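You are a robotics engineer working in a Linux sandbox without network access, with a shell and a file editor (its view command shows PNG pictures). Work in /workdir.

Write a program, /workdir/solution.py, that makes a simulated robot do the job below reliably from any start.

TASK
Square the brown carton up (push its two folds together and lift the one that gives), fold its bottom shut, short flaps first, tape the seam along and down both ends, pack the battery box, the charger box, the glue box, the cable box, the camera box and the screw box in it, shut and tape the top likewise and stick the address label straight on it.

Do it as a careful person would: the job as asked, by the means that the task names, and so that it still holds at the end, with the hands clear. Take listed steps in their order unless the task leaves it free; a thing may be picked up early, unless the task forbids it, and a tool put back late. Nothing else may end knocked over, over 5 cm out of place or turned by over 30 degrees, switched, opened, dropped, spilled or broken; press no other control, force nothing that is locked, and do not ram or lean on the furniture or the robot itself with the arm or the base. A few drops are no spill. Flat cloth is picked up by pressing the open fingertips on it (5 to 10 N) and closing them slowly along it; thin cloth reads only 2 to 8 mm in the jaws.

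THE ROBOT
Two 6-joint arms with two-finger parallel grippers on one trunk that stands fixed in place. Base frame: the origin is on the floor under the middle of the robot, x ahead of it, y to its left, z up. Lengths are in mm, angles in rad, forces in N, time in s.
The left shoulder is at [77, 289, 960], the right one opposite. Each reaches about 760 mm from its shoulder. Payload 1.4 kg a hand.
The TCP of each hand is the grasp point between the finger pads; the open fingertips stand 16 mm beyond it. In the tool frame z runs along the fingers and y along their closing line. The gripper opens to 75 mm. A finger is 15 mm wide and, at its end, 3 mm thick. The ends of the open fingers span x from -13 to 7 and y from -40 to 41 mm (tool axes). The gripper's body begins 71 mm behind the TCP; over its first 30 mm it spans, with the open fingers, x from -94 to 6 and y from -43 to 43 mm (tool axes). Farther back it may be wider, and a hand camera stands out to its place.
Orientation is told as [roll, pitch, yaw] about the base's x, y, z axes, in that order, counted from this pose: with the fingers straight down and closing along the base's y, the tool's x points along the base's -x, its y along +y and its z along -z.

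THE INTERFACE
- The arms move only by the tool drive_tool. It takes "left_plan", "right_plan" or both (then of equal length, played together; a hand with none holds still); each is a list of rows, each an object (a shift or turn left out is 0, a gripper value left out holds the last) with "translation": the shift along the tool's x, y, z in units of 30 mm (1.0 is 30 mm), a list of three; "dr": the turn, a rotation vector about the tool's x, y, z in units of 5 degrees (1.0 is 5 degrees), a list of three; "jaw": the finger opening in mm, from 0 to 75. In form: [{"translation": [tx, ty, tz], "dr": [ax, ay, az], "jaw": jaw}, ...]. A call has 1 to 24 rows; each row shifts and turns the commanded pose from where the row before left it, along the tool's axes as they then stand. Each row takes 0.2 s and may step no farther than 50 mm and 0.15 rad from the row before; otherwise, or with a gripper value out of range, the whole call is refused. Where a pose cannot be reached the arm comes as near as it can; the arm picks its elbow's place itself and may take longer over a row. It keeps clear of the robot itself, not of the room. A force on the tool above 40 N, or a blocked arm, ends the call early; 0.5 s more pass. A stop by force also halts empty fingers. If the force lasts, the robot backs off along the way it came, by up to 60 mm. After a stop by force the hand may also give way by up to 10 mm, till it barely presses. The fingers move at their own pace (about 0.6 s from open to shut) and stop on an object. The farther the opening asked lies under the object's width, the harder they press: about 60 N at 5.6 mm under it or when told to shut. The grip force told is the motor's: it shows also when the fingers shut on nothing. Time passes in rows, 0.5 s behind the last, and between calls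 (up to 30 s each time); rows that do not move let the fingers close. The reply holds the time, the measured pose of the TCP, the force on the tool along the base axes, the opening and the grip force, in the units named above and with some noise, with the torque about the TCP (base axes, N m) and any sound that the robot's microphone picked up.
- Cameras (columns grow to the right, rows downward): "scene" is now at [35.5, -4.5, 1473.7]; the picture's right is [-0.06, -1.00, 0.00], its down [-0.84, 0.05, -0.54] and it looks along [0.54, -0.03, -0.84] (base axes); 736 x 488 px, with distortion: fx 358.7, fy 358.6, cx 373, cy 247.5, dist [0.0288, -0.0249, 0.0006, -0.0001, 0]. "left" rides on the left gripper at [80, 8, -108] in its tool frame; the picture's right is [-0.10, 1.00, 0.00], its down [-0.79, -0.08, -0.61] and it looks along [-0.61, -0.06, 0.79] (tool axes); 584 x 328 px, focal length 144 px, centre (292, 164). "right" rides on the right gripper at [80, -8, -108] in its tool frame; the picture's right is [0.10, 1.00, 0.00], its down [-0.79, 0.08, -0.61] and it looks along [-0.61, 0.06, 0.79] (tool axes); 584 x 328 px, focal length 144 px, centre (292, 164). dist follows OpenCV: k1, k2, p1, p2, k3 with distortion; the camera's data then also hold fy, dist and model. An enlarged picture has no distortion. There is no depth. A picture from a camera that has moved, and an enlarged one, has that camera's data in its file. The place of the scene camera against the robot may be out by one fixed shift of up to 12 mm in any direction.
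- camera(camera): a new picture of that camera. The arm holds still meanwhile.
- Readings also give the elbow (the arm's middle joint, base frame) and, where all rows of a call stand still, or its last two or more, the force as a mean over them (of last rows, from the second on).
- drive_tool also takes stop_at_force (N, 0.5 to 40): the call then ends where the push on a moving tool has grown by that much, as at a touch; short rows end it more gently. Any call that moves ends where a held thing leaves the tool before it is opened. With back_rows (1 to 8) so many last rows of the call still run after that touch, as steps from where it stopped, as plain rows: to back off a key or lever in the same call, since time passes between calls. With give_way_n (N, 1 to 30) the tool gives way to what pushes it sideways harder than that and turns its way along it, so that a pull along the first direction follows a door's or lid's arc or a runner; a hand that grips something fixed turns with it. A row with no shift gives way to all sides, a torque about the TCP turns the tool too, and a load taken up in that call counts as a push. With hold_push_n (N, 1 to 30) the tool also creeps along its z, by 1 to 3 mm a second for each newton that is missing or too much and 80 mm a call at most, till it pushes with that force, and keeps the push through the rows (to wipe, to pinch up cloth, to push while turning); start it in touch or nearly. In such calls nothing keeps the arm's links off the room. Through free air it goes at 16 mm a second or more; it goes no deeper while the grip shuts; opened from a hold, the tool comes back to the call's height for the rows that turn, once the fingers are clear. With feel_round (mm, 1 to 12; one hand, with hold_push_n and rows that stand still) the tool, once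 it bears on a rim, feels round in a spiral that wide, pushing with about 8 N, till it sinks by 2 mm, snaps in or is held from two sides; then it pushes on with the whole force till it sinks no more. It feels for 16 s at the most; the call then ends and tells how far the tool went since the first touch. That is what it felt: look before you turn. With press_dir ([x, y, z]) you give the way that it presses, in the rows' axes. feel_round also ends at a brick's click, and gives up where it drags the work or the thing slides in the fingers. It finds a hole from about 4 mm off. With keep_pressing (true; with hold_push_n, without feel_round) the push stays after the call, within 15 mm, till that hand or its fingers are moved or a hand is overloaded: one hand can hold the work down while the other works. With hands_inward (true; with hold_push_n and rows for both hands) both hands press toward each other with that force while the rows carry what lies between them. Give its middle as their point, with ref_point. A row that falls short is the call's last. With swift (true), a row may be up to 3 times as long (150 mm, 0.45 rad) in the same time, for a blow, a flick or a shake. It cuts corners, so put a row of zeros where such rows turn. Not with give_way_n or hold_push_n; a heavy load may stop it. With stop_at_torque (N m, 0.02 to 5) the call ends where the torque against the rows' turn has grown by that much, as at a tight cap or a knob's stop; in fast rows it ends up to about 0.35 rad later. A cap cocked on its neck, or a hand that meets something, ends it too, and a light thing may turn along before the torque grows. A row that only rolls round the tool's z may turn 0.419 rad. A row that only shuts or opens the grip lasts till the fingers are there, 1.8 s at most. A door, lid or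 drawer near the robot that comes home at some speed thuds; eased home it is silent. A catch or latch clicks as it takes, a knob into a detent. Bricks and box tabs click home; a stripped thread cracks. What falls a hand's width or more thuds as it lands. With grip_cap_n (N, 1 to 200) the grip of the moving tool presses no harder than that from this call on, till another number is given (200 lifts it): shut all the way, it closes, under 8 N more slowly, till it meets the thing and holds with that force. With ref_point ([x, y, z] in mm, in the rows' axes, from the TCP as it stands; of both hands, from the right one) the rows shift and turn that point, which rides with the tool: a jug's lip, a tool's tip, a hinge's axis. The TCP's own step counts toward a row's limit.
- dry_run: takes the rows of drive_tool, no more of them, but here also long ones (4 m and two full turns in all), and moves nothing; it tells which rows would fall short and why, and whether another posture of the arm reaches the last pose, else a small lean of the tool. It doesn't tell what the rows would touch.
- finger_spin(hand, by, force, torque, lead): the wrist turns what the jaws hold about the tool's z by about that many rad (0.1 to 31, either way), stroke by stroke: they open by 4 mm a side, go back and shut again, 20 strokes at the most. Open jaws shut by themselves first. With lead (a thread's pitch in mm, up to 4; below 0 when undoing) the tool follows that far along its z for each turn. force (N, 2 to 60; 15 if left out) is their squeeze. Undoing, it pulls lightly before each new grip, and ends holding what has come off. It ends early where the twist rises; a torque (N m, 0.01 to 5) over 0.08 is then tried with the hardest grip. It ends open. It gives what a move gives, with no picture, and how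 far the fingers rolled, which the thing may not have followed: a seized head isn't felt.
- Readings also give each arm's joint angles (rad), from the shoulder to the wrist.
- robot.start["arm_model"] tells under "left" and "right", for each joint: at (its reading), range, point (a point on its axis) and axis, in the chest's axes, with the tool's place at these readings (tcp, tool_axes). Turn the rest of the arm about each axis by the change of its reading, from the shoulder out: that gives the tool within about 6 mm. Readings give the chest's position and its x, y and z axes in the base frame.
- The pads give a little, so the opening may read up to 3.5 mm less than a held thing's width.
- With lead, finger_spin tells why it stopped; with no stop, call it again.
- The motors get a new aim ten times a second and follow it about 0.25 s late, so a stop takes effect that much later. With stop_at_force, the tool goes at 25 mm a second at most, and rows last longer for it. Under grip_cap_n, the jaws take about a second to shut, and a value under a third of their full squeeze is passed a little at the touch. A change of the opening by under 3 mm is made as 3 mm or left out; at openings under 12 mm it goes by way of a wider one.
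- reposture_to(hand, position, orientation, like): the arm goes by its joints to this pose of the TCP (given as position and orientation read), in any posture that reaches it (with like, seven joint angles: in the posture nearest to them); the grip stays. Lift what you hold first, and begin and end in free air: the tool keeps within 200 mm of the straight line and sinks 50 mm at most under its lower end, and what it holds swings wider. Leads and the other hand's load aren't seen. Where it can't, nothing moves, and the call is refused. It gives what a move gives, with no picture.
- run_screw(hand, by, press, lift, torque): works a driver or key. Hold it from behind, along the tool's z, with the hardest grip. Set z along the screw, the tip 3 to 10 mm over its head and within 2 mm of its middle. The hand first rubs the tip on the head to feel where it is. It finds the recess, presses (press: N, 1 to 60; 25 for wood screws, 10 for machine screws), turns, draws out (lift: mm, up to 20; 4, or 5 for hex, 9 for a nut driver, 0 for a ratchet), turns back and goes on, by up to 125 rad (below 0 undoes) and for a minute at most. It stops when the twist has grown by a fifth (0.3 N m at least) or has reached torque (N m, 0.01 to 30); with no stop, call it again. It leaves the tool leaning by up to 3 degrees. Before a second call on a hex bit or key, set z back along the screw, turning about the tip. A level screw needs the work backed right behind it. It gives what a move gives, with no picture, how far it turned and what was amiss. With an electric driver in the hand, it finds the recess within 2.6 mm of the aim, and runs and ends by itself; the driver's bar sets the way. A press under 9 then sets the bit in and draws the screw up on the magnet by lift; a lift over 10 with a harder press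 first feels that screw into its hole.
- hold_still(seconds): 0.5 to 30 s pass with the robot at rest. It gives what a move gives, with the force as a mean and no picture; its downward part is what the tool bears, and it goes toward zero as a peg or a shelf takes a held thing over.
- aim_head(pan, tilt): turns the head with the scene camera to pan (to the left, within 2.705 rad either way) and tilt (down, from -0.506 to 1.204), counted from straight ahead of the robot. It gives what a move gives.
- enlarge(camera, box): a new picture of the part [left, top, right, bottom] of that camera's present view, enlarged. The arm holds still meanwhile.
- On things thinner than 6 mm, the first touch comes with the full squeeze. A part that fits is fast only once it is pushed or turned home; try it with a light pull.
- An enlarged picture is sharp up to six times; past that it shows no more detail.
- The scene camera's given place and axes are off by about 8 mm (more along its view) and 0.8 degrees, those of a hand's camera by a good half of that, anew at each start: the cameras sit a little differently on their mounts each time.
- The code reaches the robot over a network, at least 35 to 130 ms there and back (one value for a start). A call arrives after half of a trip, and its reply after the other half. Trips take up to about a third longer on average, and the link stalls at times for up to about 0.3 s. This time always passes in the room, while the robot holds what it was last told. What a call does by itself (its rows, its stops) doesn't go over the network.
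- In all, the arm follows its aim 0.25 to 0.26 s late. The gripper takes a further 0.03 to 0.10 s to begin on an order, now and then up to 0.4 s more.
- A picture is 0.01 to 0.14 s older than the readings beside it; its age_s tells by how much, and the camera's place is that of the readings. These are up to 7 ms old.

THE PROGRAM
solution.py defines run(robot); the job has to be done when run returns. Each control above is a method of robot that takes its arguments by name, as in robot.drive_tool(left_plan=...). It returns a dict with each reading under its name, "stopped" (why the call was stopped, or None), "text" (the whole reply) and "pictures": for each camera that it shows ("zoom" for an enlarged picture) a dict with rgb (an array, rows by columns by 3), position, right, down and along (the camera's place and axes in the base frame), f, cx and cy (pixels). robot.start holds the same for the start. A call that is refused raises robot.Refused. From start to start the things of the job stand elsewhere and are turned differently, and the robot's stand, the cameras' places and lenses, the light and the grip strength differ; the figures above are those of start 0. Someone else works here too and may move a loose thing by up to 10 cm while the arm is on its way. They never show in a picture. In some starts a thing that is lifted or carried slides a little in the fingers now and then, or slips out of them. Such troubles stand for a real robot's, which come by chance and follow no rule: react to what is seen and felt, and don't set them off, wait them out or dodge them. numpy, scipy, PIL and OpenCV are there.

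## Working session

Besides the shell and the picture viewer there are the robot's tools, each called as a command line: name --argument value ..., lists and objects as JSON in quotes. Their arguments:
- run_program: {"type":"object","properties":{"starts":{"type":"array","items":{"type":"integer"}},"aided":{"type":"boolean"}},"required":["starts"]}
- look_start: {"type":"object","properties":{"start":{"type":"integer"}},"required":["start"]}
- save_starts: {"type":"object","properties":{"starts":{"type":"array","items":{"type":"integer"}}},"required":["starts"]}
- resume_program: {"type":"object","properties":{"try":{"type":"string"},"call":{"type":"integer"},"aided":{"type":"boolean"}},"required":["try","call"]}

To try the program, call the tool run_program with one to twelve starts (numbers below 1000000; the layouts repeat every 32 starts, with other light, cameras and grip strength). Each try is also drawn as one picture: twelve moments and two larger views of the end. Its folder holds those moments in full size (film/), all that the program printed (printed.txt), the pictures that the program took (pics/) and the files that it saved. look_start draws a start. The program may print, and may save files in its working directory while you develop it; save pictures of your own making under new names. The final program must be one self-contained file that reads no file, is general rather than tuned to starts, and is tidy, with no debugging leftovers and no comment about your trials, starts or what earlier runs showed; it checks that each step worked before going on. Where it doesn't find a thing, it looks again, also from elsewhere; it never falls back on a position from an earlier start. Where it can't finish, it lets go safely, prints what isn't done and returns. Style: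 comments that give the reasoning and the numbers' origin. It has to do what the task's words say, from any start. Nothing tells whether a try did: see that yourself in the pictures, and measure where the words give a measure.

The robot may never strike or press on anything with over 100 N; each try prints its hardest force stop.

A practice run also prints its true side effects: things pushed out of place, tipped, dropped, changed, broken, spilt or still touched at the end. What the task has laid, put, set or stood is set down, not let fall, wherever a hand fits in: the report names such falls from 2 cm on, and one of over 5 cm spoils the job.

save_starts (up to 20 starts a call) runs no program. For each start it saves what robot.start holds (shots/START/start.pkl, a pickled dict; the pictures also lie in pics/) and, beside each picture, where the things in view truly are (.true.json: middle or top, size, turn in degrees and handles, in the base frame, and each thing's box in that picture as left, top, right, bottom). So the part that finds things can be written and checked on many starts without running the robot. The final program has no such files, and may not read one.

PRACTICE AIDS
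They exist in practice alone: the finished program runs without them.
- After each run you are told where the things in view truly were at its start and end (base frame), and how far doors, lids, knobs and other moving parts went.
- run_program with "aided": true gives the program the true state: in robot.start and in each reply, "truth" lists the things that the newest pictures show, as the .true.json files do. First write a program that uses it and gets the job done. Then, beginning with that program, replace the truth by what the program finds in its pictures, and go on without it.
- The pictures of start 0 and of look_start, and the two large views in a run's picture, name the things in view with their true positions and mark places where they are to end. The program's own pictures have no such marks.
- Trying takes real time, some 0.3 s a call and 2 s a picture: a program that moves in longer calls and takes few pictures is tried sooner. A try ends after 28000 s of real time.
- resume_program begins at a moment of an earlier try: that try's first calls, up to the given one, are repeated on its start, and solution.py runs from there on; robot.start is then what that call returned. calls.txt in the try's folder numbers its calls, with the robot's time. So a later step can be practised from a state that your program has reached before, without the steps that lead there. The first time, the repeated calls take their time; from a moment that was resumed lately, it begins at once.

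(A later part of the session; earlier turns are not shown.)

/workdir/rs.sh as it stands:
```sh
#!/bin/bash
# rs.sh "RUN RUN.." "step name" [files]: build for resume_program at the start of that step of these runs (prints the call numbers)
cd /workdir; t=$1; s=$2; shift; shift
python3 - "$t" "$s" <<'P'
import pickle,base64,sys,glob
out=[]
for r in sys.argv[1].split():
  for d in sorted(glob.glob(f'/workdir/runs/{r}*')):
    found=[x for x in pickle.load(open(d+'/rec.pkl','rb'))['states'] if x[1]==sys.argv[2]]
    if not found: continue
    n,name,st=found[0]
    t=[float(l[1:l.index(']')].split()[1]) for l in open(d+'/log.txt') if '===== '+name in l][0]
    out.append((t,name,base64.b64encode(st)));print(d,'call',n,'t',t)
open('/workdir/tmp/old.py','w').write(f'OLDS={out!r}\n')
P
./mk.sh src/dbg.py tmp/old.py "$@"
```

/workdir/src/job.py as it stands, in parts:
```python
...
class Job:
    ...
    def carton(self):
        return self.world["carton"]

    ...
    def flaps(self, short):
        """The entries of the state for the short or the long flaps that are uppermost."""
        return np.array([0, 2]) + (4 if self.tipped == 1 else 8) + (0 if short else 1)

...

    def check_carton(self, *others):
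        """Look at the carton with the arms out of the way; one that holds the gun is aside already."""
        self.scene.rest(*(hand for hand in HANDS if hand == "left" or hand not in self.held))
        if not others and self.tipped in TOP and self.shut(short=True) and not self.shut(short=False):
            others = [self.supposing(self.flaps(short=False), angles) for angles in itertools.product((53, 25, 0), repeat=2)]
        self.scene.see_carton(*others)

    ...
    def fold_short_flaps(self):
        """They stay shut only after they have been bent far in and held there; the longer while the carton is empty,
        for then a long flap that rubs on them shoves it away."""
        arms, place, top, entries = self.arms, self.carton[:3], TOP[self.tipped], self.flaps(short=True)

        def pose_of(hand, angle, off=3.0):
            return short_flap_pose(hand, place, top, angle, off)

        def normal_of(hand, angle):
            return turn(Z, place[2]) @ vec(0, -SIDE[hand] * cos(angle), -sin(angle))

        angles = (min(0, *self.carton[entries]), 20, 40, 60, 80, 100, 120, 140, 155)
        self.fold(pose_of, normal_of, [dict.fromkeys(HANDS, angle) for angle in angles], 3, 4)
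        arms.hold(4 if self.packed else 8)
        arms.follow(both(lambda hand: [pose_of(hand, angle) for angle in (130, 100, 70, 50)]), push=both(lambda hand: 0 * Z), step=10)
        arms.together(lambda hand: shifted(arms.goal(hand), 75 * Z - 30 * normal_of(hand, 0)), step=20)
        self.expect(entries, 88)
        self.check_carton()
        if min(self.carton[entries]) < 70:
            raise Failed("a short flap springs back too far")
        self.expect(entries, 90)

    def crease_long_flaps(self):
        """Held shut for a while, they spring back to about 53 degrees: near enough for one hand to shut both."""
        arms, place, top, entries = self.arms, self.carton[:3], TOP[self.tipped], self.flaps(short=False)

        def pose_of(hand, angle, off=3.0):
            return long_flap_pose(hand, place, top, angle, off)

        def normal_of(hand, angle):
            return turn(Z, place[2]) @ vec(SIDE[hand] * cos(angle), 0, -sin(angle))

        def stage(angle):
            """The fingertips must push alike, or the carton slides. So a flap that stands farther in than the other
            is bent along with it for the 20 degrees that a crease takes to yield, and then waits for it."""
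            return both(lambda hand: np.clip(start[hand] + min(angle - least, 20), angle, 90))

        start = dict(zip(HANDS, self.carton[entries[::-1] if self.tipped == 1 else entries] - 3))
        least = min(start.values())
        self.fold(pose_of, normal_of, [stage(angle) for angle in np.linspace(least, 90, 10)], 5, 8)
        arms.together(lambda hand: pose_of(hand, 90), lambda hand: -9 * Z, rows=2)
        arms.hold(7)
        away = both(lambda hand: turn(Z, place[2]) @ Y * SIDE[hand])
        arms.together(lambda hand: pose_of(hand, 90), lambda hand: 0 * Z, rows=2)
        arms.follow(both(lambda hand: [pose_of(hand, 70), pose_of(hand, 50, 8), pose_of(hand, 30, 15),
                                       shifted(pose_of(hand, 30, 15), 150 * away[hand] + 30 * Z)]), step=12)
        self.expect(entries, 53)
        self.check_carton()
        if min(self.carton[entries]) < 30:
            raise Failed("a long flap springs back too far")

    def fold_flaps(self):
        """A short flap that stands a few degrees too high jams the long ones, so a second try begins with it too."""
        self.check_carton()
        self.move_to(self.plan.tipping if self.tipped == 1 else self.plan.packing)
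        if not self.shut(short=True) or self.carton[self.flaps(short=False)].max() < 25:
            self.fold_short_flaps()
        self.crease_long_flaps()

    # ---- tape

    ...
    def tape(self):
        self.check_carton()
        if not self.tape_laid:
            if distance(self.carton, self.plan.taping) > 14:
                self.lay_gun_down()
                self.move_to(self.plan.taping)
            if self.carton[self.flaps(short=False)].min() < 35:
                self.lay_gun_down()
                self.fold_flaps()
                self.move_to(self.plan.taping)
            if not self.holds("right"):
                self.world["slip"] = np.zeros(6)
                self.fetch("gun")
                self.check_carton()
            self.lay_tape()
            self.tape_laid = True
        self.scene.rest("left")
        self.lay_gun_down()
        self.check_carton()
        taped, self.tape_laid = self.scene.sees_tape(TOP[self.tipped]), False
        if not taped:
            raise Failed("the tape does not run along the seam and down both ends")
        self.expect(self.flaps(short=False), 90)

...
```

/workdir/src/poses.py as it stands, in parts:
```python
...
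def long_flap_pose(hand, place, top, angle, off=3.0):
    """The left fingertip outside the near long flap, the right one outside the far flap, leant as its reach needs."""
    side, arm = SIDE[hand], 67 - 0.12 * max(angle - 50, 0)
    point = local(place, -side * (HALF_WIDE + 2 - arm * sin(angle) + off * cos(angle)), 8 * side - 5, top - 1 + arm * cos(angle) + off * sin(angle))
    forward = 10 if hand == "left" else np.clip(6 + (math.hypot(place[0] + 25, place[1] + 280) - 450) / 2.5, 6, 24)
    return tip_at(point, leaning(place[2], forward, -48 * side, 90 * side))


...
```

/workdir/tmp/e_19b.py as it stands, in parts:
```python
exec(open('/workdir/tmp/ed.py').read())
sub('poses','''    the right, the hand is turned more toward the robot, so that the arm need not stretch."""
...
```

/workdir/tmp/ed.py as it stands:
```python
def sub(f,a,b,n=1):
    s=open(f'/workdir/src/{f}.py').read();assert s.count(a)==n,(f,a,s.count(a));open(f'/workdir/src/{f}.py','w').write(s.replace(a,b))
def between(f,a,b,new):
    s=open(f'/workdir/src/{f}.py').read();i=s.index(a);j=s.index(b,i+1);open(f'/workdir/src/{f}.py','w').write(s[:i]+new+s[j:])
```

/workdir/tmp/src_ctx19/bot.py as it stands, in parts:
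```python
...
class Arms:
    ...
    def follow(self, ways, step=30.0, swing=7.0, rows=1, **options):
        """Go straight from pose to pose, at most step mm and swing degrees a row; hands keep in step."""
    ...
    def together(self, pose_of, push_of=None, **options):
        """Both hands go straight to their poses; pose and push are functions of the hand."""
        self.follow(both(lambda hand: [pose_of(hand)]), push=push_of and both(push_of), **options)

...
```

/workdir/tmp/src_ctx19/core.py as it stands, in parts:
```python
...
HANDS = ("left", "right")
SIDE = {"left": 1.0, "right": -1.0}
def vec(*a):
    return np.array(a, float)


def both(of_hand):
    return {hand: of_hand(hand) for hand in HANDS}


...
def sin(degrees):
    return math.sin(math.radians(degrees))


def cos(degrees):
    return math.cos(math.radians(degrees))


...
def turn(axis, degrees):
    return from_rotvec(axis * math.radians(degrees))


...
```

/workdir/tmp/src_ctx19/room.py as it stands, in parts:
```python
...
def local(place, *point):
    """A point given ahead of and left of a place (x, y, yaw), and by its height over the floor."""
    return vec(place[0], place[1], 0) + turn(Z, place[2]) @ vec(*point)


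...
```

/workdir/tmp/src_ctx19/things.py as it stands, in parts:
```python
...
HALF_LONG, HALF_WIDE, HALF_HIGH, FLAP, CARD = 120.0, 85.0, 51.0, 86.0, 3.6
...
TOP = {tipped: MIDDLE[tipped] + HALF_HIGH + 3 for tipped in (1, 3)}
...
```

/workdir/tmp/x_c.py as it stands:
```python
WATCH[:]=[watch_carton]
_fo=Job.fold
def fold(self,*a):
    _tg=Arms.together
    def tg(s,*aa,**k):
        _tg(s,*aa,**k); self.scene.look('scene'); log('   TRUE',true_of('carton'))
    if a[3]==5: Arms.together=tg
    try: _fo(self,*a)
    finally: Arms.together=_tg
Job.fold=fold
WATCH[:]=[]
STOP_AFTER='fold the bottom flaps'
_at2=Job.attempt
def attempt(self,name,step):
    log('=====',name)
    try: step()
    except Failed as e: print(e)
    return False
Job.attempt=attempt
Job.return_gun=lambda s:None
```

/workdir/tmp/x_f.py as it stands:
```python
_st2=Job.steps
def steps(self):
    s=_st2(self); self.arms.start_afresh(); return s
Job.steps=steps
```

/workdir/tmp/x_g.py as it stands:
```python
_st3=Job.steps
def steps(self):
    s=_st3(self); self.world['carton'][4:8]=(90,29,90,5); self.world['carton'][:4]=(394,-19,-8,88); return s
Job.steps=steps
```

```bash
cd /workdir && grep 'TRUE\|EXC\|> ' runs/116_start1038/log.txt | cut -c1-120; grep FIT runs/116_start1038/log.txt | sed -n '1p;$p' | cut -c1-200
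```

```text
[  5  688] > carry
[  5  688]  > keep_room
[ 20  716] > crease_long_flaps
[ 27  731]     TRUE inside [347.0, -2.0, 921.0] -89.0 lw=89 lb=90 fb=4 bb=29 ft=-1 rw=89 rb=87 
[ 29  732]     TRUE inside [344.0, -4.0, 921.0] -89.0 lw=89 lb=90 fb=5 bb=32 bt=1 rw=89 rb=87 
[ 31  734]     TRUE inside [352.0, -8.0, 921.0] -94.0 lw=91 lb=90 fb=10 bb=52 bt=1 rw=91 rb=87 
[ 33  735]     TRUE inside [357.0, -10.0, 921.0] -95.0 lw=92 lb=90 fb=10 bb=48 rw=92 rb=87 
[ 35  736]     TRUE inside [358.0, -10.0, 921.0] -95.0 lw=92 lb=90 fb=9 bb=49 rw=92 rb=87 
[ 37  737]     TRUE inside [365.0, -10.0, 921.0] -97.0 lw=92 lb=90 fb=10 bb=51 rw=92 rb=87 
[ 39  738]     TRUE inside [370.0, -11.0, 921.0] -98.0 lw=92 lb=90 fb=10 bb=54 rw=92 rb=87 
[ 41  740]     TRUE inside [402.0, -12.0, 921.0] -99.0 lw=89 lb=90 fb=4 bb=30 rw=89 rb=87 
[ 43  741]     TRUE inside [404.0, -11.0, 921.0] -99.0 lw=89 lb=90 fb=4 bb=30 rw=89 rb=87 
[ 45  742]     TRUE inside [404.0, -11.0, 921.0] -99.0 lw=89 lb=90 fb=4 bb=30 rw=89 rb=87 
[ 47  743]     TRUE inside [405.0, -12.0, 921.0] -98.0 lw=89 lb=90 fb=6 bb=30 rw=89 rb=87 
[ 49  744]     TRUE inside [406.0, -14.0, 921.0] -97.0 lw=89 lb=90 fb=7 bb=30 rw=89 rb=87 
[ 51  746]     TRUE inside [406.0, -14.0, 921.0] -97.0 lw=89 lb=90 fb=7 bb=30 rw=89 rb=87 
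[ 53  747]     TRUE inside [406.0, -14.0, 921.0] -97.0 lw=89 lb=90 fb=7 bb=30 rw=89 rb=87 
[ 63  774]  EXC crease_long_flaps Failed('a long flap springs back too far')
[  5  688] FIT carton 0.95 [5] [397.2 -18.8  -8.2  89.1  90.   29.3  90.    4.7   0.    0.    0.    0.    1. ] | true inside [406.0, -17.0, 921.0] -97.0 
[ 63  774]  FIT carton 0.99 [63] [397.6 -15.7  -8.2  88.9  90.   29.7  90.    4.8   0.    0.    0.    0.    1. ] | true inside [406.0, -14.0, 921.0] -97.0 
```

```bash
cd /workdir && cat > tmp/e_19c.py <<'E'
exec(open('/workdir/tmp/ed.py').read())
sub('job','''    def check_carton(self, *others):''','''    def long_flaps(self):
        """The angles of the near long flap, which is the left hand's, and of the far one."""
        angles = self.carton[self.flaps(short=False)]
        return angles[::-1] if self.tipped == 1 else angles

    def check_carton(self, *others):''')
sub('job','''self.carton[entries[::-1] if self.tipped == 1 else entries] - 3))''','''self.long_flaps() - 3))''')
sub('job','''        arms, place, top, entries = self.arms, self.carton[:3], TOP[self.tipped], self.flaps(short=True)
''','''        arms, top, entries, (near, far) = self.arms, TOP[self.tipped], self.flaps(short=True), self.long_flaps()
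        # The hands keep midway between the edges of the long flaps.
        place = local(self.carton, FLAP * (sin(near) - sin(far)) / 2, 0, self.carton[2])
''')
sub('job','''so a second try begins with it too."""''','''so a second try begins with it too, if the
        long flaps leave the 100 mm that a hand needs between them."""''')
sub('job','''self.carton[self.flaps(short=False)].max() < 25:''','''2 * HALF_WIDE - FLAP * sum(map(sin, self.long_flaps())) > 95:''')
sub('job','the 100 mm that a hand needs','the 95 mm that a hand needs')
sub('job','''            if self.carton[self.flaps(short=False)].min() < 35:''','''            if self.long_flaps().min() < 35:''')
E
python3 tmp/e_19c.py; grep -n "^def local" -A4 src/*.py | cut -d- -f2- | cut -c1-160; ./rs.sh "112_start1038" "fold the bottom flaps" tmp/x_c.py tmp/x_f.py tmp/x_g.py
```

```text
src/room.py:20:def local(place, *point):
21-    """A point given ahead of and left of a place (x, y, yaw), and by its height over the floor."""
22-    return vec(place[0], place[1], 0) + turn(Z, place[2]) @ vec(*point)
23-
24-
/workdir/runs/112_start1038 call 316 t 581.0
```

resume_program --try "runs/112_start1038" --call 369 --aided true

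```text
start 1038: the program ran to its end; ended at 827 s after 86 calls; force stops 0; side effects: none; picture: runs/117_start1038/film.png
truly, at the start (base frame, mm): battery box middle [285.0, -15.0, 749.0], turned 2.0 degrees; brown carton inside top [345.0, -205.0, 828.0], turned -90.0 degrees; charger box middle [240.0, 65.0, 757.0], turned -93.0 degrees; glue box middle [343.0, 63.0, 753.0], turned 13.0 degrees; cable box middle [415.0, -15.0, 752.0], turned -2.0 degrees; camera box middle [421.0, 141.0, 751.0], turned 111.0 degrees; screw box middle [286.0, 201.0, 750.0], turned 6.0 degrees; address label middle [565.0, 50.0, 815.0], turned -90.0 degrees; brown carton left wall middle [390.0, -170.0, 749.0], turned to 2.0 degrees (shut 90.0, open 0.0); brown carton left bottom flap middle [300.0, -170.0, 749.0], turned to 0.0 degrees (shut 90.0, open 0.0); brown carton front bottom flap middle [296.0, -205.0, 742.0], turned to 0.0 degrees (shut 90.0, open 0.0); brown carton left top flap middle [480.0, -170.0, 749.0], turned to 0.0 degrees (shut 90.0, open 0.0); brown carton front top flap middle [484.0, -205.0, 742.0], turned to 0.0 degrees (shut 90.0, open 0.0); brown carton back wall middle [390.0, -375.0, 752.0], turned to 178.0 degrees (shut 90.0, open 0.0); brown carton back bottom flap middle [296.0, -375.0, 752.0], turned to 0.0 degrees (shut 90.0, open 0.0); brown carton back top flap middle [484.0, -375.0, 752.0], turned to 0.0 degrees (shut 90.0, open 0.0)
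truly, at the end (base frame, mm): brown carton middle [321.0, -7.0, 876.0], turned -96.0 degrees; battery box middle [423.0, 331.0, 749.0], turned 0.0 degrees; brown carton inside top [407.0, -17.0, 921.0], turned -96.0 degrees; charger box middle [334.0, 332.0, 757.0], turned 91.0 degrees; glue box middle [377.0, 256.0, 753.0], turned 0.0 degrees; cable box middle [421.0, 180.0, 752.0], turned 0.0 degrees; camera box middle [255.0, 330.0, 751.0], turned 90.0 degrees; screw box middle [284.0, 207.0, 750.0], turned -45.0 degrees; address label middle [565.0, 50.0, 815.0], turned -90.0 degrees; red tape gun middle [317.0, -727.0, 769.0], turned 6.0 degrees
truly, parts that move: brown carton left wall turns from 90 (shut) to 0 (open) degrees: 2 at the start, 2 to 92.1 on the way, 90 at the end; brown carton left bottom flap turns from 90 (shut) to 0 (open) degrees: 0 at the start, 0 to 157.3 on the way, 95.7 at the end; brown carton front bottom flap turns from 90 (shut) to 0 (open) degrees: 0 at the start, 0 to 10.4 on the way, 4.2 at the end; brown carton left top flap turns from 90 (shut) to 0 (open) degrees: 0 at the start, 0 to 0 on the way, 0 at the end; brown carton front top flap turns from 90 (shut) to 0 (open) degrees: 0 at the start, -1.3 to 0 on the way, -0.8 at the end; brown carton back wall turns from 90 (shut) to 0 (open) degrees: 178 at the start, 87.9 to 178 on the way, 90 at the end; brown carton back bottom flap turns from 90 (shut) to 0 (open) degrees: 0 at the start, 0 to 55.9 on the way, 29.6 at the end; brown carton back top flap turns from 90 (shut) to 0 (open) degrees: 0 at the start, 0 to 3.1 on the way, 3.1 at the end
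a long flap springs back too far
Not done: fold the bottom flaps; tape the bottom; stand it upright; pack the battery box; pack the charger box; pack the glue box; pack the cable box; pack the camera box; pack the screw box; fold the top flaps; tape the top; stick the label on; put the tape gun back; clear the hands
```

```bash
cd /workdir && grep 'TRUE\|EXC\|> ' runs/117_start1038/log.txt | cut -c1-120; sed -n '/> fold_short/,/> crease/p' runs/117_start1038/log.txt | cut -c1-140 | sed -n '8,22p'
```

```text
[  5  688] > carry
[  5  688]  > keep_room
[ 20  716] > fold_short_flaps
[ 40  764] > crease_long_flaps
[ 47  779]     TRUE inside [346.0, -2.0, 921.0] -89.0 lw=89 lb=96 fb=4 bb=29 ft=-1 rw=89 rb=92 
[ 50  782]     TRUE inside [345.0, -3.0, 921.0] -89.0 lw=89 lb=96 fb=5 bb=32 bt=1 rw=89 rb=92 
[ 52  783]     TRUE inside [352.0, -7.0, 921.0] -93.0 lw=90 lb=96 fb=10 bb=52 bt=1 rw=90 rb=92 
[ 54  784]     TRUE inside [356.0, -11.0, 921.0] -94.0 lw=91 lb=96 fb=10 bb=50 rw=91 rb=92 
[ 56  785]     TRUE inside [356.0, -11.0, 921.0] -94.0 lw=92 lb=96 fb=10 bb=50 rw=92 rb=92 
[ 58  786]     TRUE inside [365.0, -11.0, 921.0] -96.0 lw=92 lb=96 fb=10 bb=52 rw=92 rb=92 
[ 60  787]     TRUE inside [367.0, -11.0, 921.0] -97.0 lw=92 lb=96 fb=10 bb=53 rw=92 rb=92 
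[ 62  789]     TRUE inside [372.0, -12.0, 921.0] -98.0 lw=92 lb=96 fb=10 bb=56 rw=92 rb=92 
[ 64  790]     TRUE inside [398.0, -15.0, 921.0] -99.0 lw=91 lb=96 fb=4 bb=30 rw=91 rb=92 
[ 66  791]     TRUE inside [400.0, -15.0, 921.0] -99.0 lw=91 lb=96 fb=4 bb=30 rw=91 rb=92 
[ 68  792]     TRUE inside [400.0, -16.0, 921.0] -99.0 lw=91 lb=96 fb=4 bb=30 rw=91 rb=92 
[ 70  793]     TRUE inside [406.0, -16.0, 921.0] -97.0 lw=90 lb=96 fb=5 bb=30 rw=90 rb=92 
[ 72  794]     TRUE inside [407.0, -16.0, 921.0] -97.0 lw=90 lb=96 fb=6 bb=30 rw=90 rb=92 
[ 74  796]     TRUE inside [407.0, -16.0, 921.0] -97.0 lw=90 lb=96 fb=6 bb=30 rw=90 rb=92 
[ 76  797]     TRUE inside [407.0, -16.0, 921.0] -97.0 lw=90 lb=96 fb=6 bb=30 rw=90 rb=92 
[ 86  824]  EXC crease_long_flaps Failed('a long flap springs back too far')
[ 27  731]  m3 l:[317  78 974] lag[ 3 -2  6] P[ 0  0 -1] w0 r:[319 -83 977] lag[2 0 4] P[ 0  0 -1] w0 
[ 28  732]  m3 l:[317  62 958] lag[ 3 -2  4] P[ 0  0 -1] w0 r:[318 -70 958] lag[3 3 5] P[ 0  0 -1] w0 
[ 29  734]  m3 l:[317  55 937] lag[ 4 -4  4] P[ 0  0 -1] w0 r:[319 -63 936] lag[2 5 5] P[ 0  0 -1] w0 
[ 30  735]  m3 l:[316  55 915] lag[ 4 -5  2] P[ 0  1 -1] w0 r:[318 -62 914] lag[3 5 3] P[ 0  0 -1] w0 
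[ 31  736]  m3 l:[317  62 899] lag[ 3  0 -1] P[ 0  1 -1] w0 r:[319 -71 898] lag[2 1 0] P[ 0 -1 -1] w0 
[ 32  737]  m3 l:[321  75 886] lag[ 0  5 -1] P[ 0  1 -1] w0 r:[323 -81 887] lag[-2 -5 -2] P[ 0 -1  0] w0 
[ 33  738]  m2 l:[324  86 884] lag[-4  7 -3] P[0 2 0] w0 r:[323 -94 884] lag[-2 -6 -3] P[ 0 -2  0] w0 
[ 34  739]  m2 l:[323  90 884] lag[-3  3 -3] P[ 0  3 -1] w0 r:[321 -98 882] lag[ 0 -2 -1] P[ 0 -3 -1] w0 
[ 36  751]  m14 l:[319  68 970] lag[ 1 -1  2] P[0 0 0] w0 r:[322 -74 972] lag[-1  0  0] P[0 0 0] w0 
[ 37  753]  m5 l:[ 318   97 1045] lag[2 0 2] P[0 0 0] w0 r:[ 323 -105 1045] lag[-2  0  2] P[0 0 0] w0 
[ 38  758]  m23 l:[151 542 984] lag[0 1 0] P[0 0 0] w0 
[ 39  764]  m23 r:[ 152 -539  982] lag[ 0 -3  2] P[0 0 0] w0 
[ 40  764]  FIT carton 0.99 [40] [338.   -3.4   0.3  88.8  87.1  29.5  87.2   4.6   0.    0.    0.    0.    1. ] | true inside [346.0, -2.0,
[ 40  764] > crease_long_flaps
```

```bash
cd /workdir && sed -n '/> crease/,$p' runs/117_start1038/log.txt | grep ' l:' | sed 's/ w0//g' | cut -c1-140 | sed -n '3,16p'; grep -n "^CARTON_WEIGHT\|^STIFFNESS\|CARTON_WEIGHT, " src/*.py | cut -c1-200
```

```text
[ 46  779]  m3 l:[232  -1 996] lag[3 0 1] P[0 0 0] r:[411 -14 996] lag[ 0 -2  1] P[0 0 0] 
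[ 48  780]  m1 l:[235  -1 997] lag[-1  0  0] P[0 0 0] 
[ 49  782]  m3 l:[258  -1 996] lag[-8  0  0] P[2 0 0] r:[392 -17 986] lag[6 1 5] P[-2  0 -1] 
[ 51  783]  m2 l:[273   2 995] lag[-12  -3   1] P[5 0 0] r:[374 -19 975] lag[14  3  9] P[-4  0 -3] 
[ 53  784]  m2 l:[276  -2 994] lag[-4  1 -2] P[ 3  0 -1] r:[380 -18 978] lag[-1  1  0] P[-1  0 -1] 
[ 55  785]  m2 l:[276  -2 987] lag[7 2 1] P[ 2  0 -1] r:[381 -17 978] lag[-2  1 -1] P[-1  0 -1] 
[ 57  786]  m2 l:[283   1 976] lag[ 9 -1  5] P[ 2  0 -2] r:[382 -17 978] lag[-3  1 -1] P[-2  0 -1] 
[ 59  787]  m2 l:[286   2 976] lag[ 6 -2  6] P[ 4  0 -2] r:[382 -17 978] lag[-3  0  0] P[-2  0 -2] 
[ 61  789]  m2 l:[292   3 976] lag[ 0 -4  5] P[ 4  0 -1] r:[381 -17 977] lag[-2  0  0] P[-2  0 -2] 
[ 63  790]  m2 l:[311   3 971] lag[-10  -4   2] P[ 4  0 -2] r:[363 -22 962] lag[12  5 12] P[-3  0 -3] 
[ 65  791]  m2 l:[311   3 960] lag[-4 -4  4] P[ 1  0 -1] r:[365 -20 955] lag[4 4 9] P[ 0  0 -1] 
[ 67  792]  m2 l:[311   1 950] lag[-1 -2  3] P[ 0  0 -1] r:[361 -19 946] lag[4 3 7] P[ 0  0 -1] 
[ 69  793]  m2 l:[316  -3 950] lag[-3  3 -7] P[ 0  0 -1] r:[362 -19 938] lag[1 2 5] P[ 0  0 -1] 
[ 71  794]  m2 l:[315  -5 950] lag[ -2   5 -18] P[-1  0 -2] r:[365 -18 930] lag[-2  1  2] P[ 1  0 -1] 
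src/bot.py:17:STIFFNESS = vec(80, 80, 80, 10, 10, 10)
src/things.py:17:CARTON_WEIGHT, BOX_WEIGHT = 1.5, 0.8
```

```bash
cd /workdir && cat > tmp/e_19d.py <<'E'
exec(open('/workdir/tmp/ed.py').read())
between('job','    def crease_long_flaps(self):','        arms.together(lambda hand: pose_of(hand, 90), lambda hand: -9 * Z, rows=2)','''    def long_flap_normal(self, hand, angle):
        return turn(Z, self.carton[2]) @ vec(SIDE[hand] * cos(angle), 0, -sin(angle))

    def break_crease(self, stiff):
        """Bend only that hand's long flap. The other crease has been bent before and is too weak to hold the carton
        against it, so the other fingertip backs the wall, 10 mm below its crease."""
        def pose_of(hand, angle, off=3.0):
            return long_flap_pose(hand, self.carton, TOP[self.tipped] - 77 * (hand != stiff), angle, off)

        stages = [{**dict.fromkeys(HANDS, 0), stiff: angle} for angle in range(0, 71, 10)]
        self.fold(pose_of, self.long_flap_normal, stages, 5, 8)
        self.arms.follow(both(lambda hand: [pose_of(hand, stage[hand], 18) for stage in stages[::-1]]), push=both(lambda hand: 0 * Z), step=12)
        self.check_carton()

    def crease_long_flaps(self):
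        """Both at once, so that their pushes cancel. Held shut for a while, they spring back to about 53 degrees: near
        enough for one hand to shut both."""
        arms, place, top, entries = self.arms, self.carton[:3], TOP[self.tipped], self.flaps(short=False)

        def pose_of(hand, angle, off=3.0):
            return long_flap_pose(hand, place, top, angle, off)

        angles = np.linspace(min(self.carton[entries]) - 3, 90, 10)
        self.fold(pose_of, self.long_flap_normal, [dict.fromkeys(HANDS, angle) for angle in angles], 5, 8)
''')
sub('job','''        self.crease_long_flaps()

''','''        if self.long_flaps().min() < 15 < self.long_flaps().max():
            self.break_crease(HANDS[self.long_flaps().argmin()])
        self.crease_long_flaps()

''')
E
python3 tmp/e_19d.py;  ./rs.sh "112_start1038" "fold the bottom flaps" tmp/x_c.py tmp/x_f.py tmp/x_g.py
```

```text
/workdir/runs/112_start1038 call 316 t 581.0
```

resume_program --try "runs/112_start1038" --call 369 --aided true

```text
start 1038: the program ran to its end; ended at 860 s after 104 calls; force stops 0; side effects: none; picture: runs/118_start1038/film.png
truly, at the start (base frame, mm): battery box middle [285.0, -15.0, 749.0], turned 2.0 degrees; brown carton inside top [345.0, -205.0, 828.0], turned -90.0 degrees; charger box middle [240.0, 65.0, 757.0], turned -93.0 degrees; glue box middle [343.0, 63.0, 753.0], turned 13.0 degrees; cable box middle [415.0, -15.0, 752.0], turned -2.0 degrees; camera box middle [421.0, 141.0, 751.0], turned 111.0 degrees; screw box middle [286.0, 201.0, 750.0], turned 6.0 degrees; address label middle [565.0, 50.0, 815.0], turned -90.0 degrees; brown carton left wall middle [390.0, -170.0, 749.0], turned to 2.0 degrees (shut 90.0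, open 0.0); brown carton left bottom flap middle [300.0, -170.0, 749.0], turned to 0.0 degrees (shut 90.0, open 0.0); brown carton front bottom flap middle [296.0, -205.0, 742.0], turned to 0.0 degrees (shut 90.0, open 0.0); brown carton left top flap middle [480.0, -170.0, 749.0], turned to 0.0 degrees (shut 90.0, open 0.0); brown carton front top flap middle [484.0, -205.0, 742.0], turned to 0.0 degrees (shut 90.0, open 0.0); brown carton back wall middle [390.0, -375.0, 752.0], turned to 178.0 degrees (shut 90.0, open 0.0); brown carton back bottom flap middle [296.0, -375.0, 752.0], turned to 0.0 degrees (shut 90.0, open 0.0); brown carton back top flap middle [484.0, -375.0, 752.0], turned to 0.0 degrees (shut 90.0, open 0.0)
truly, at the end (base frame, mm): brown carton middle [258.0, 15.0, 876.0], turned -101.0 degrees; battery box middle [423.0, 331.0, 749.0], turned 0.0 degrees; charger box middle [334.0, 332.0, 757.0], turned 91.0 degrees; glue box middle [377.0, 256.0, 753.0], turned 0.0 degrees; cable box middle [421.0, 180.0, 752.0], turned 0.0 degrees; camera box middle [255.0, 330.0, 751.0], turned 90.0 degrees; screw box middle [284.0, 207.0, 750.0], turned -45.0 degrees; address label middle [565.0, 50.0, 815.0], turned -90.0 degrees; red tape gun middle [317.0, -727.0, 769.0], turned 6.0 degrees
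truly, parts that move: brown carton left wall turns from 90 (shut) to 0 (open) degrees: 2 at the start, 2 to 92.1 on the way, 90.7 at the end; brown carton left bottom flap turns from 90 (shut) to 0 (open) degrees: 0 at the start, 0 to 156 on the way, 95 at the end; brown carton front bottom flap turns from 90 (shut) to 0 (open) degrees: 0 at the start, 0 to 90.4 on the way, 53.1 at the end; brown carton left top flap turns from 90 (shut) to 0 (open) degrees: 0 at the start, 0 to 0 on the way, 0 at the end; brown carton front top flap turns from 90 (shut) to 0 (open) degrees: 0 at the start, -1.3 to 1.2 on the way, 1.2 at the end; brown carton back wall turns from 90 (shut) to 0 (open) degrees: 178 at the start, 87.9 to 178 on the way, 89.3 at the end; brown carton back bottom flap turns from 90 (shut) to 0 (open) degrees: 0 at the start, 0 to 90.5 on the way, 53.1 at the end; brown carton back top flap turns from 90 (shut) to 0 (open) degrees: 0 at the start, 0 to 2.6 on the way, 0.9 at the end
Not done: fold the bottom flaps; tape the bottom; stand it upright; pack the battery box; pack the charger box; pack the glue box; pack the cable box; pack the camera box; pack the screw box; fold the top flaps; tape the top; stick the label on; put the tape gun back; clear the hands
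```

```bash
cd /workdir && awk '/FIT carton 0.99 \[40\]/{s=1} s' runs/118_start1038/log.txt | grep -v 'FIT carton 0\.[0-8]' | sed 's/ w0//g; s/inside//' | cut -c1-120 | awk '/> crease/{c=1} !c || /TRUE|EXC|FIT/' | sed -n '8,56p'
```

```text
[ 47  780] m1 r:[445 -18 919] lag[-1 -1  0] P[0 0 0] 
[ 48  781] m3 l:[252   0 994] lag[-2 -2  2] P[2 0 0] r:[426 -22 916] lag[3 2 3] P[-2  0  0] 
[ 49  781]    TRUE  [335.0, -8.0, 921.0] -95.0 lw=92 lb=95 fb=6 bb=34 bt=0 rw=92 rb=93 
[ 50  782] m2 l:[267   2 992] lag[-6 -5  4] P[5 0 0] r:[421 -20 914] lag[8 1 5] P[-5  0  0] 
[ 51  782]    TRUE  [341.0, -6.0, 921.0] -98.0 lw=92 lb=95 fb=14 bb=38 bt=0 rw=92 rb=93 
[ 52  784] m2 l:[271   1 990] lag[ 1 -4  3] P[ 4  0 -1] r:[426 -22 915] lag[3 2 4] P[-3  0  1] 
[ 53  784]    TRUE  [344.0, -7.0, 921.0] -99.0 lb=95 fb=15 bb=38 bt=2 rw=92 rb=93 
[ 54  785] m2 l:[275   0 987] lag[ 8 -3  2] P[ 4  0 -1] r:[429 -23 915] lag[0 4 4] P[-3  0  1] 
[ 55  785]    TRUE  [348.0, -7.0, 921.0] -100.0 lb=95 fb=17 bb=39 bt=2 rw=92 rb=93 
[ 56  786] m2 l:[285  -1 981] lag[ 8 -2  1] P[ 4  0 -3] r:[430 -24 916] lag[-1  4  3] P[-3  0  1] 
[ 57  786]    TRUE  [348.0, -7.0, 921.0] -100.0 lb=95 fb=27 bb=39 bt=3 rw=92 rb=93 
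[ 58  787] m2 l:[296  -3 973] lag[5 0 1] P[ 5  0 -4] r:[430 -24 916] lag[-1  4  3] P[-3  0  1] 
[ 59  787]    TRUE  [348.0, -7.0, 921.0] -100.0 lb=95 fb=43 bb=39 bt=3 rw=92 rb=93 
[ 60  788] m2 l:[307  -2 961] lag[ 1 -1  3] P[ 4  0 -5] r:[429 -23 916] lag[0 3 3] P[-3  0  1] 
[ 61  788]    TRUE  [348.0, -6.0, 921.0] -100.0 lb=95 fb=58 bb=39 bt=3 rw=92 rb=93 
[ 62  790] m2 l:[311  -1 950] lag[ 1 -2  3] P[ 3  0 -5] r:[428 -23 915] lag[1 3 4] P[-3  0  1] 
[ 63  790]    TRUE  [347.0, -6.0, 921.0] -100.0 lw=92 lb=95 fb=71 bb=38 bt=2 rb=93 
[ 64  793] m14 l:[235  -3 995] lag[-1  0  1] P[0 0 0] r:[439 -19 916] lag[ 5 -1  3] P[0 0 0] 
[ 65  799] m24 l:[ 163  456 1077] lag[-11  87 -93] P[0 0 0] 
[ 66  801] m6 l:[150 540 981] lag[2 3 3] P[0 0 0] 
[ 67  806] m23 r:[ 154 -544  985] lag[-3  1 -1] P[0 0 0] 
[ 70  808] FIT carton 0.92 [70] [341.2  -2.8 -10.3  90.4  90.   31.2  90.   10.5   0.    0.    0.    0.    1. ] | true  
[ 70  808] FIT carton 0.98 [70] [341.2  -2.8 -10.3  90.4  90.   31.3  90.   41.1   0.    0.    0.    0.    1. ] | true  
[ 71  808] FIT carton 0.96 [71] [341.6  -2.6 -10.4  90.5  90.   30.9  90.   37.6   0.    0.    0.    0.    1. ] | true  
[ 75  821]  FIT carton 0.96 [75] [341.7  -2.5 -10.2  90.5  90.   30.9  90.   37.6   0.    0.    0.    0.    1. ] | true 
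[ 77  823]     TRUE  [349.0, -2.0, 921.0] -100.0 lw=91 lb=95 fb=35 bb=30 ft=1 rw=91 rb=93 
[ 79  824]     TRUE  [349.0, -2.0, 921.0] -100.0 lw=91 lb=95 fb=35 bb=31 ft=1 rw=91 rb=93 
[ 81  825]     TRUE  [349.0, -2.0, 921.0] -100.0 lw=91 lb=95 fb=46 bb=44 bt=1 rw=91 rb=93 
[ 83  826]     TRUE  [349.0, -2.0, 921.0] -100.0 lw=91 lb=95 fb=48 bb=39 ft=1 rw=91 rb=93 
[ 85  828]     TRUE  [349.0, -2.0, 921.0] -100.0 lw=91 lb=95 fb=51 bb=39 ft=1 rw=91 rb=93 
[ 87  829]     TRUE  [349.0, -2.0, 921.0] -100.0 lw=91 lb=95 fb=55 bb=45 ft=1 rw=91 rb=93 
[ 89  830]     TRUE  [343.0, -2.0, 921.0] -101.0 lw=91 lb=95 fb=61 bb=52 rw=91 rb=93 
[ 91  831]     TRUE  [343.0, -2.0, 921.0] -101.0 lw=91 lb=95 fb=68 bb=59 rw=91 rb=93 
[ 93  833]     TRUE  [344.0, -2.0, 921.0] -101.0 lw=91 lb=95 fb=75 bb=68 rw=91 rb=93 
[ 95  834]     TRUE  [344.0, -2.0, 921.0] -101.0 lw=91 lb=95 fb=82 bb=80 rw=91 rb=93 
[ 97  835]     TRUE  [344.0, -2.0, 921.0] -101.0 lw=91 lb=95 fb=90 bb=90 rw=91 rb=93 
[104  860]  FIT carton 0.95 [104] [335.3  -2.7 -11.8  90.9  90.   54.2  90.   55.6   0.    0.    0.    0.    1. ] | true
[104  860]  FIT carton 0.95 [104] [335.3  -2.7 -11.8  90.9  90.   54.2  90.   55.6   0.    0.    0.    0.    1. ] | true
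```

```bash
cd /workdir && ./mk.sh src/dbg.py && wc -l solution.py src/*.py && cat mk.sh && ls runs | tail -5 && cp -r src tmp/src_ctx20
```

```text
  2576 solution.py
   241 src/bot.py
   152 src/core.py
   110 src/dbg.py
   119 src/dev.py
    85 src/find.py
   841 src/job.py
   231 src/plan.py
   202 src/poses.py
    97 src/room.py
   297 src/scene.py
   213 src/see.py
   107 src/things.py
  5271 total
#!/bin/bash
# mk.sh [extra files]: build solution.py from src (+ dev extras)
cd /workdir; ./build.sh src/core.py src/bot.py src/things.py src/see.py src/find.py src/room.py src/poses.py src/scene.py src/plan.py src/job.py "$@"
114_start1038
115_start1038
116_start1038
117_start1038
118_start1038
```

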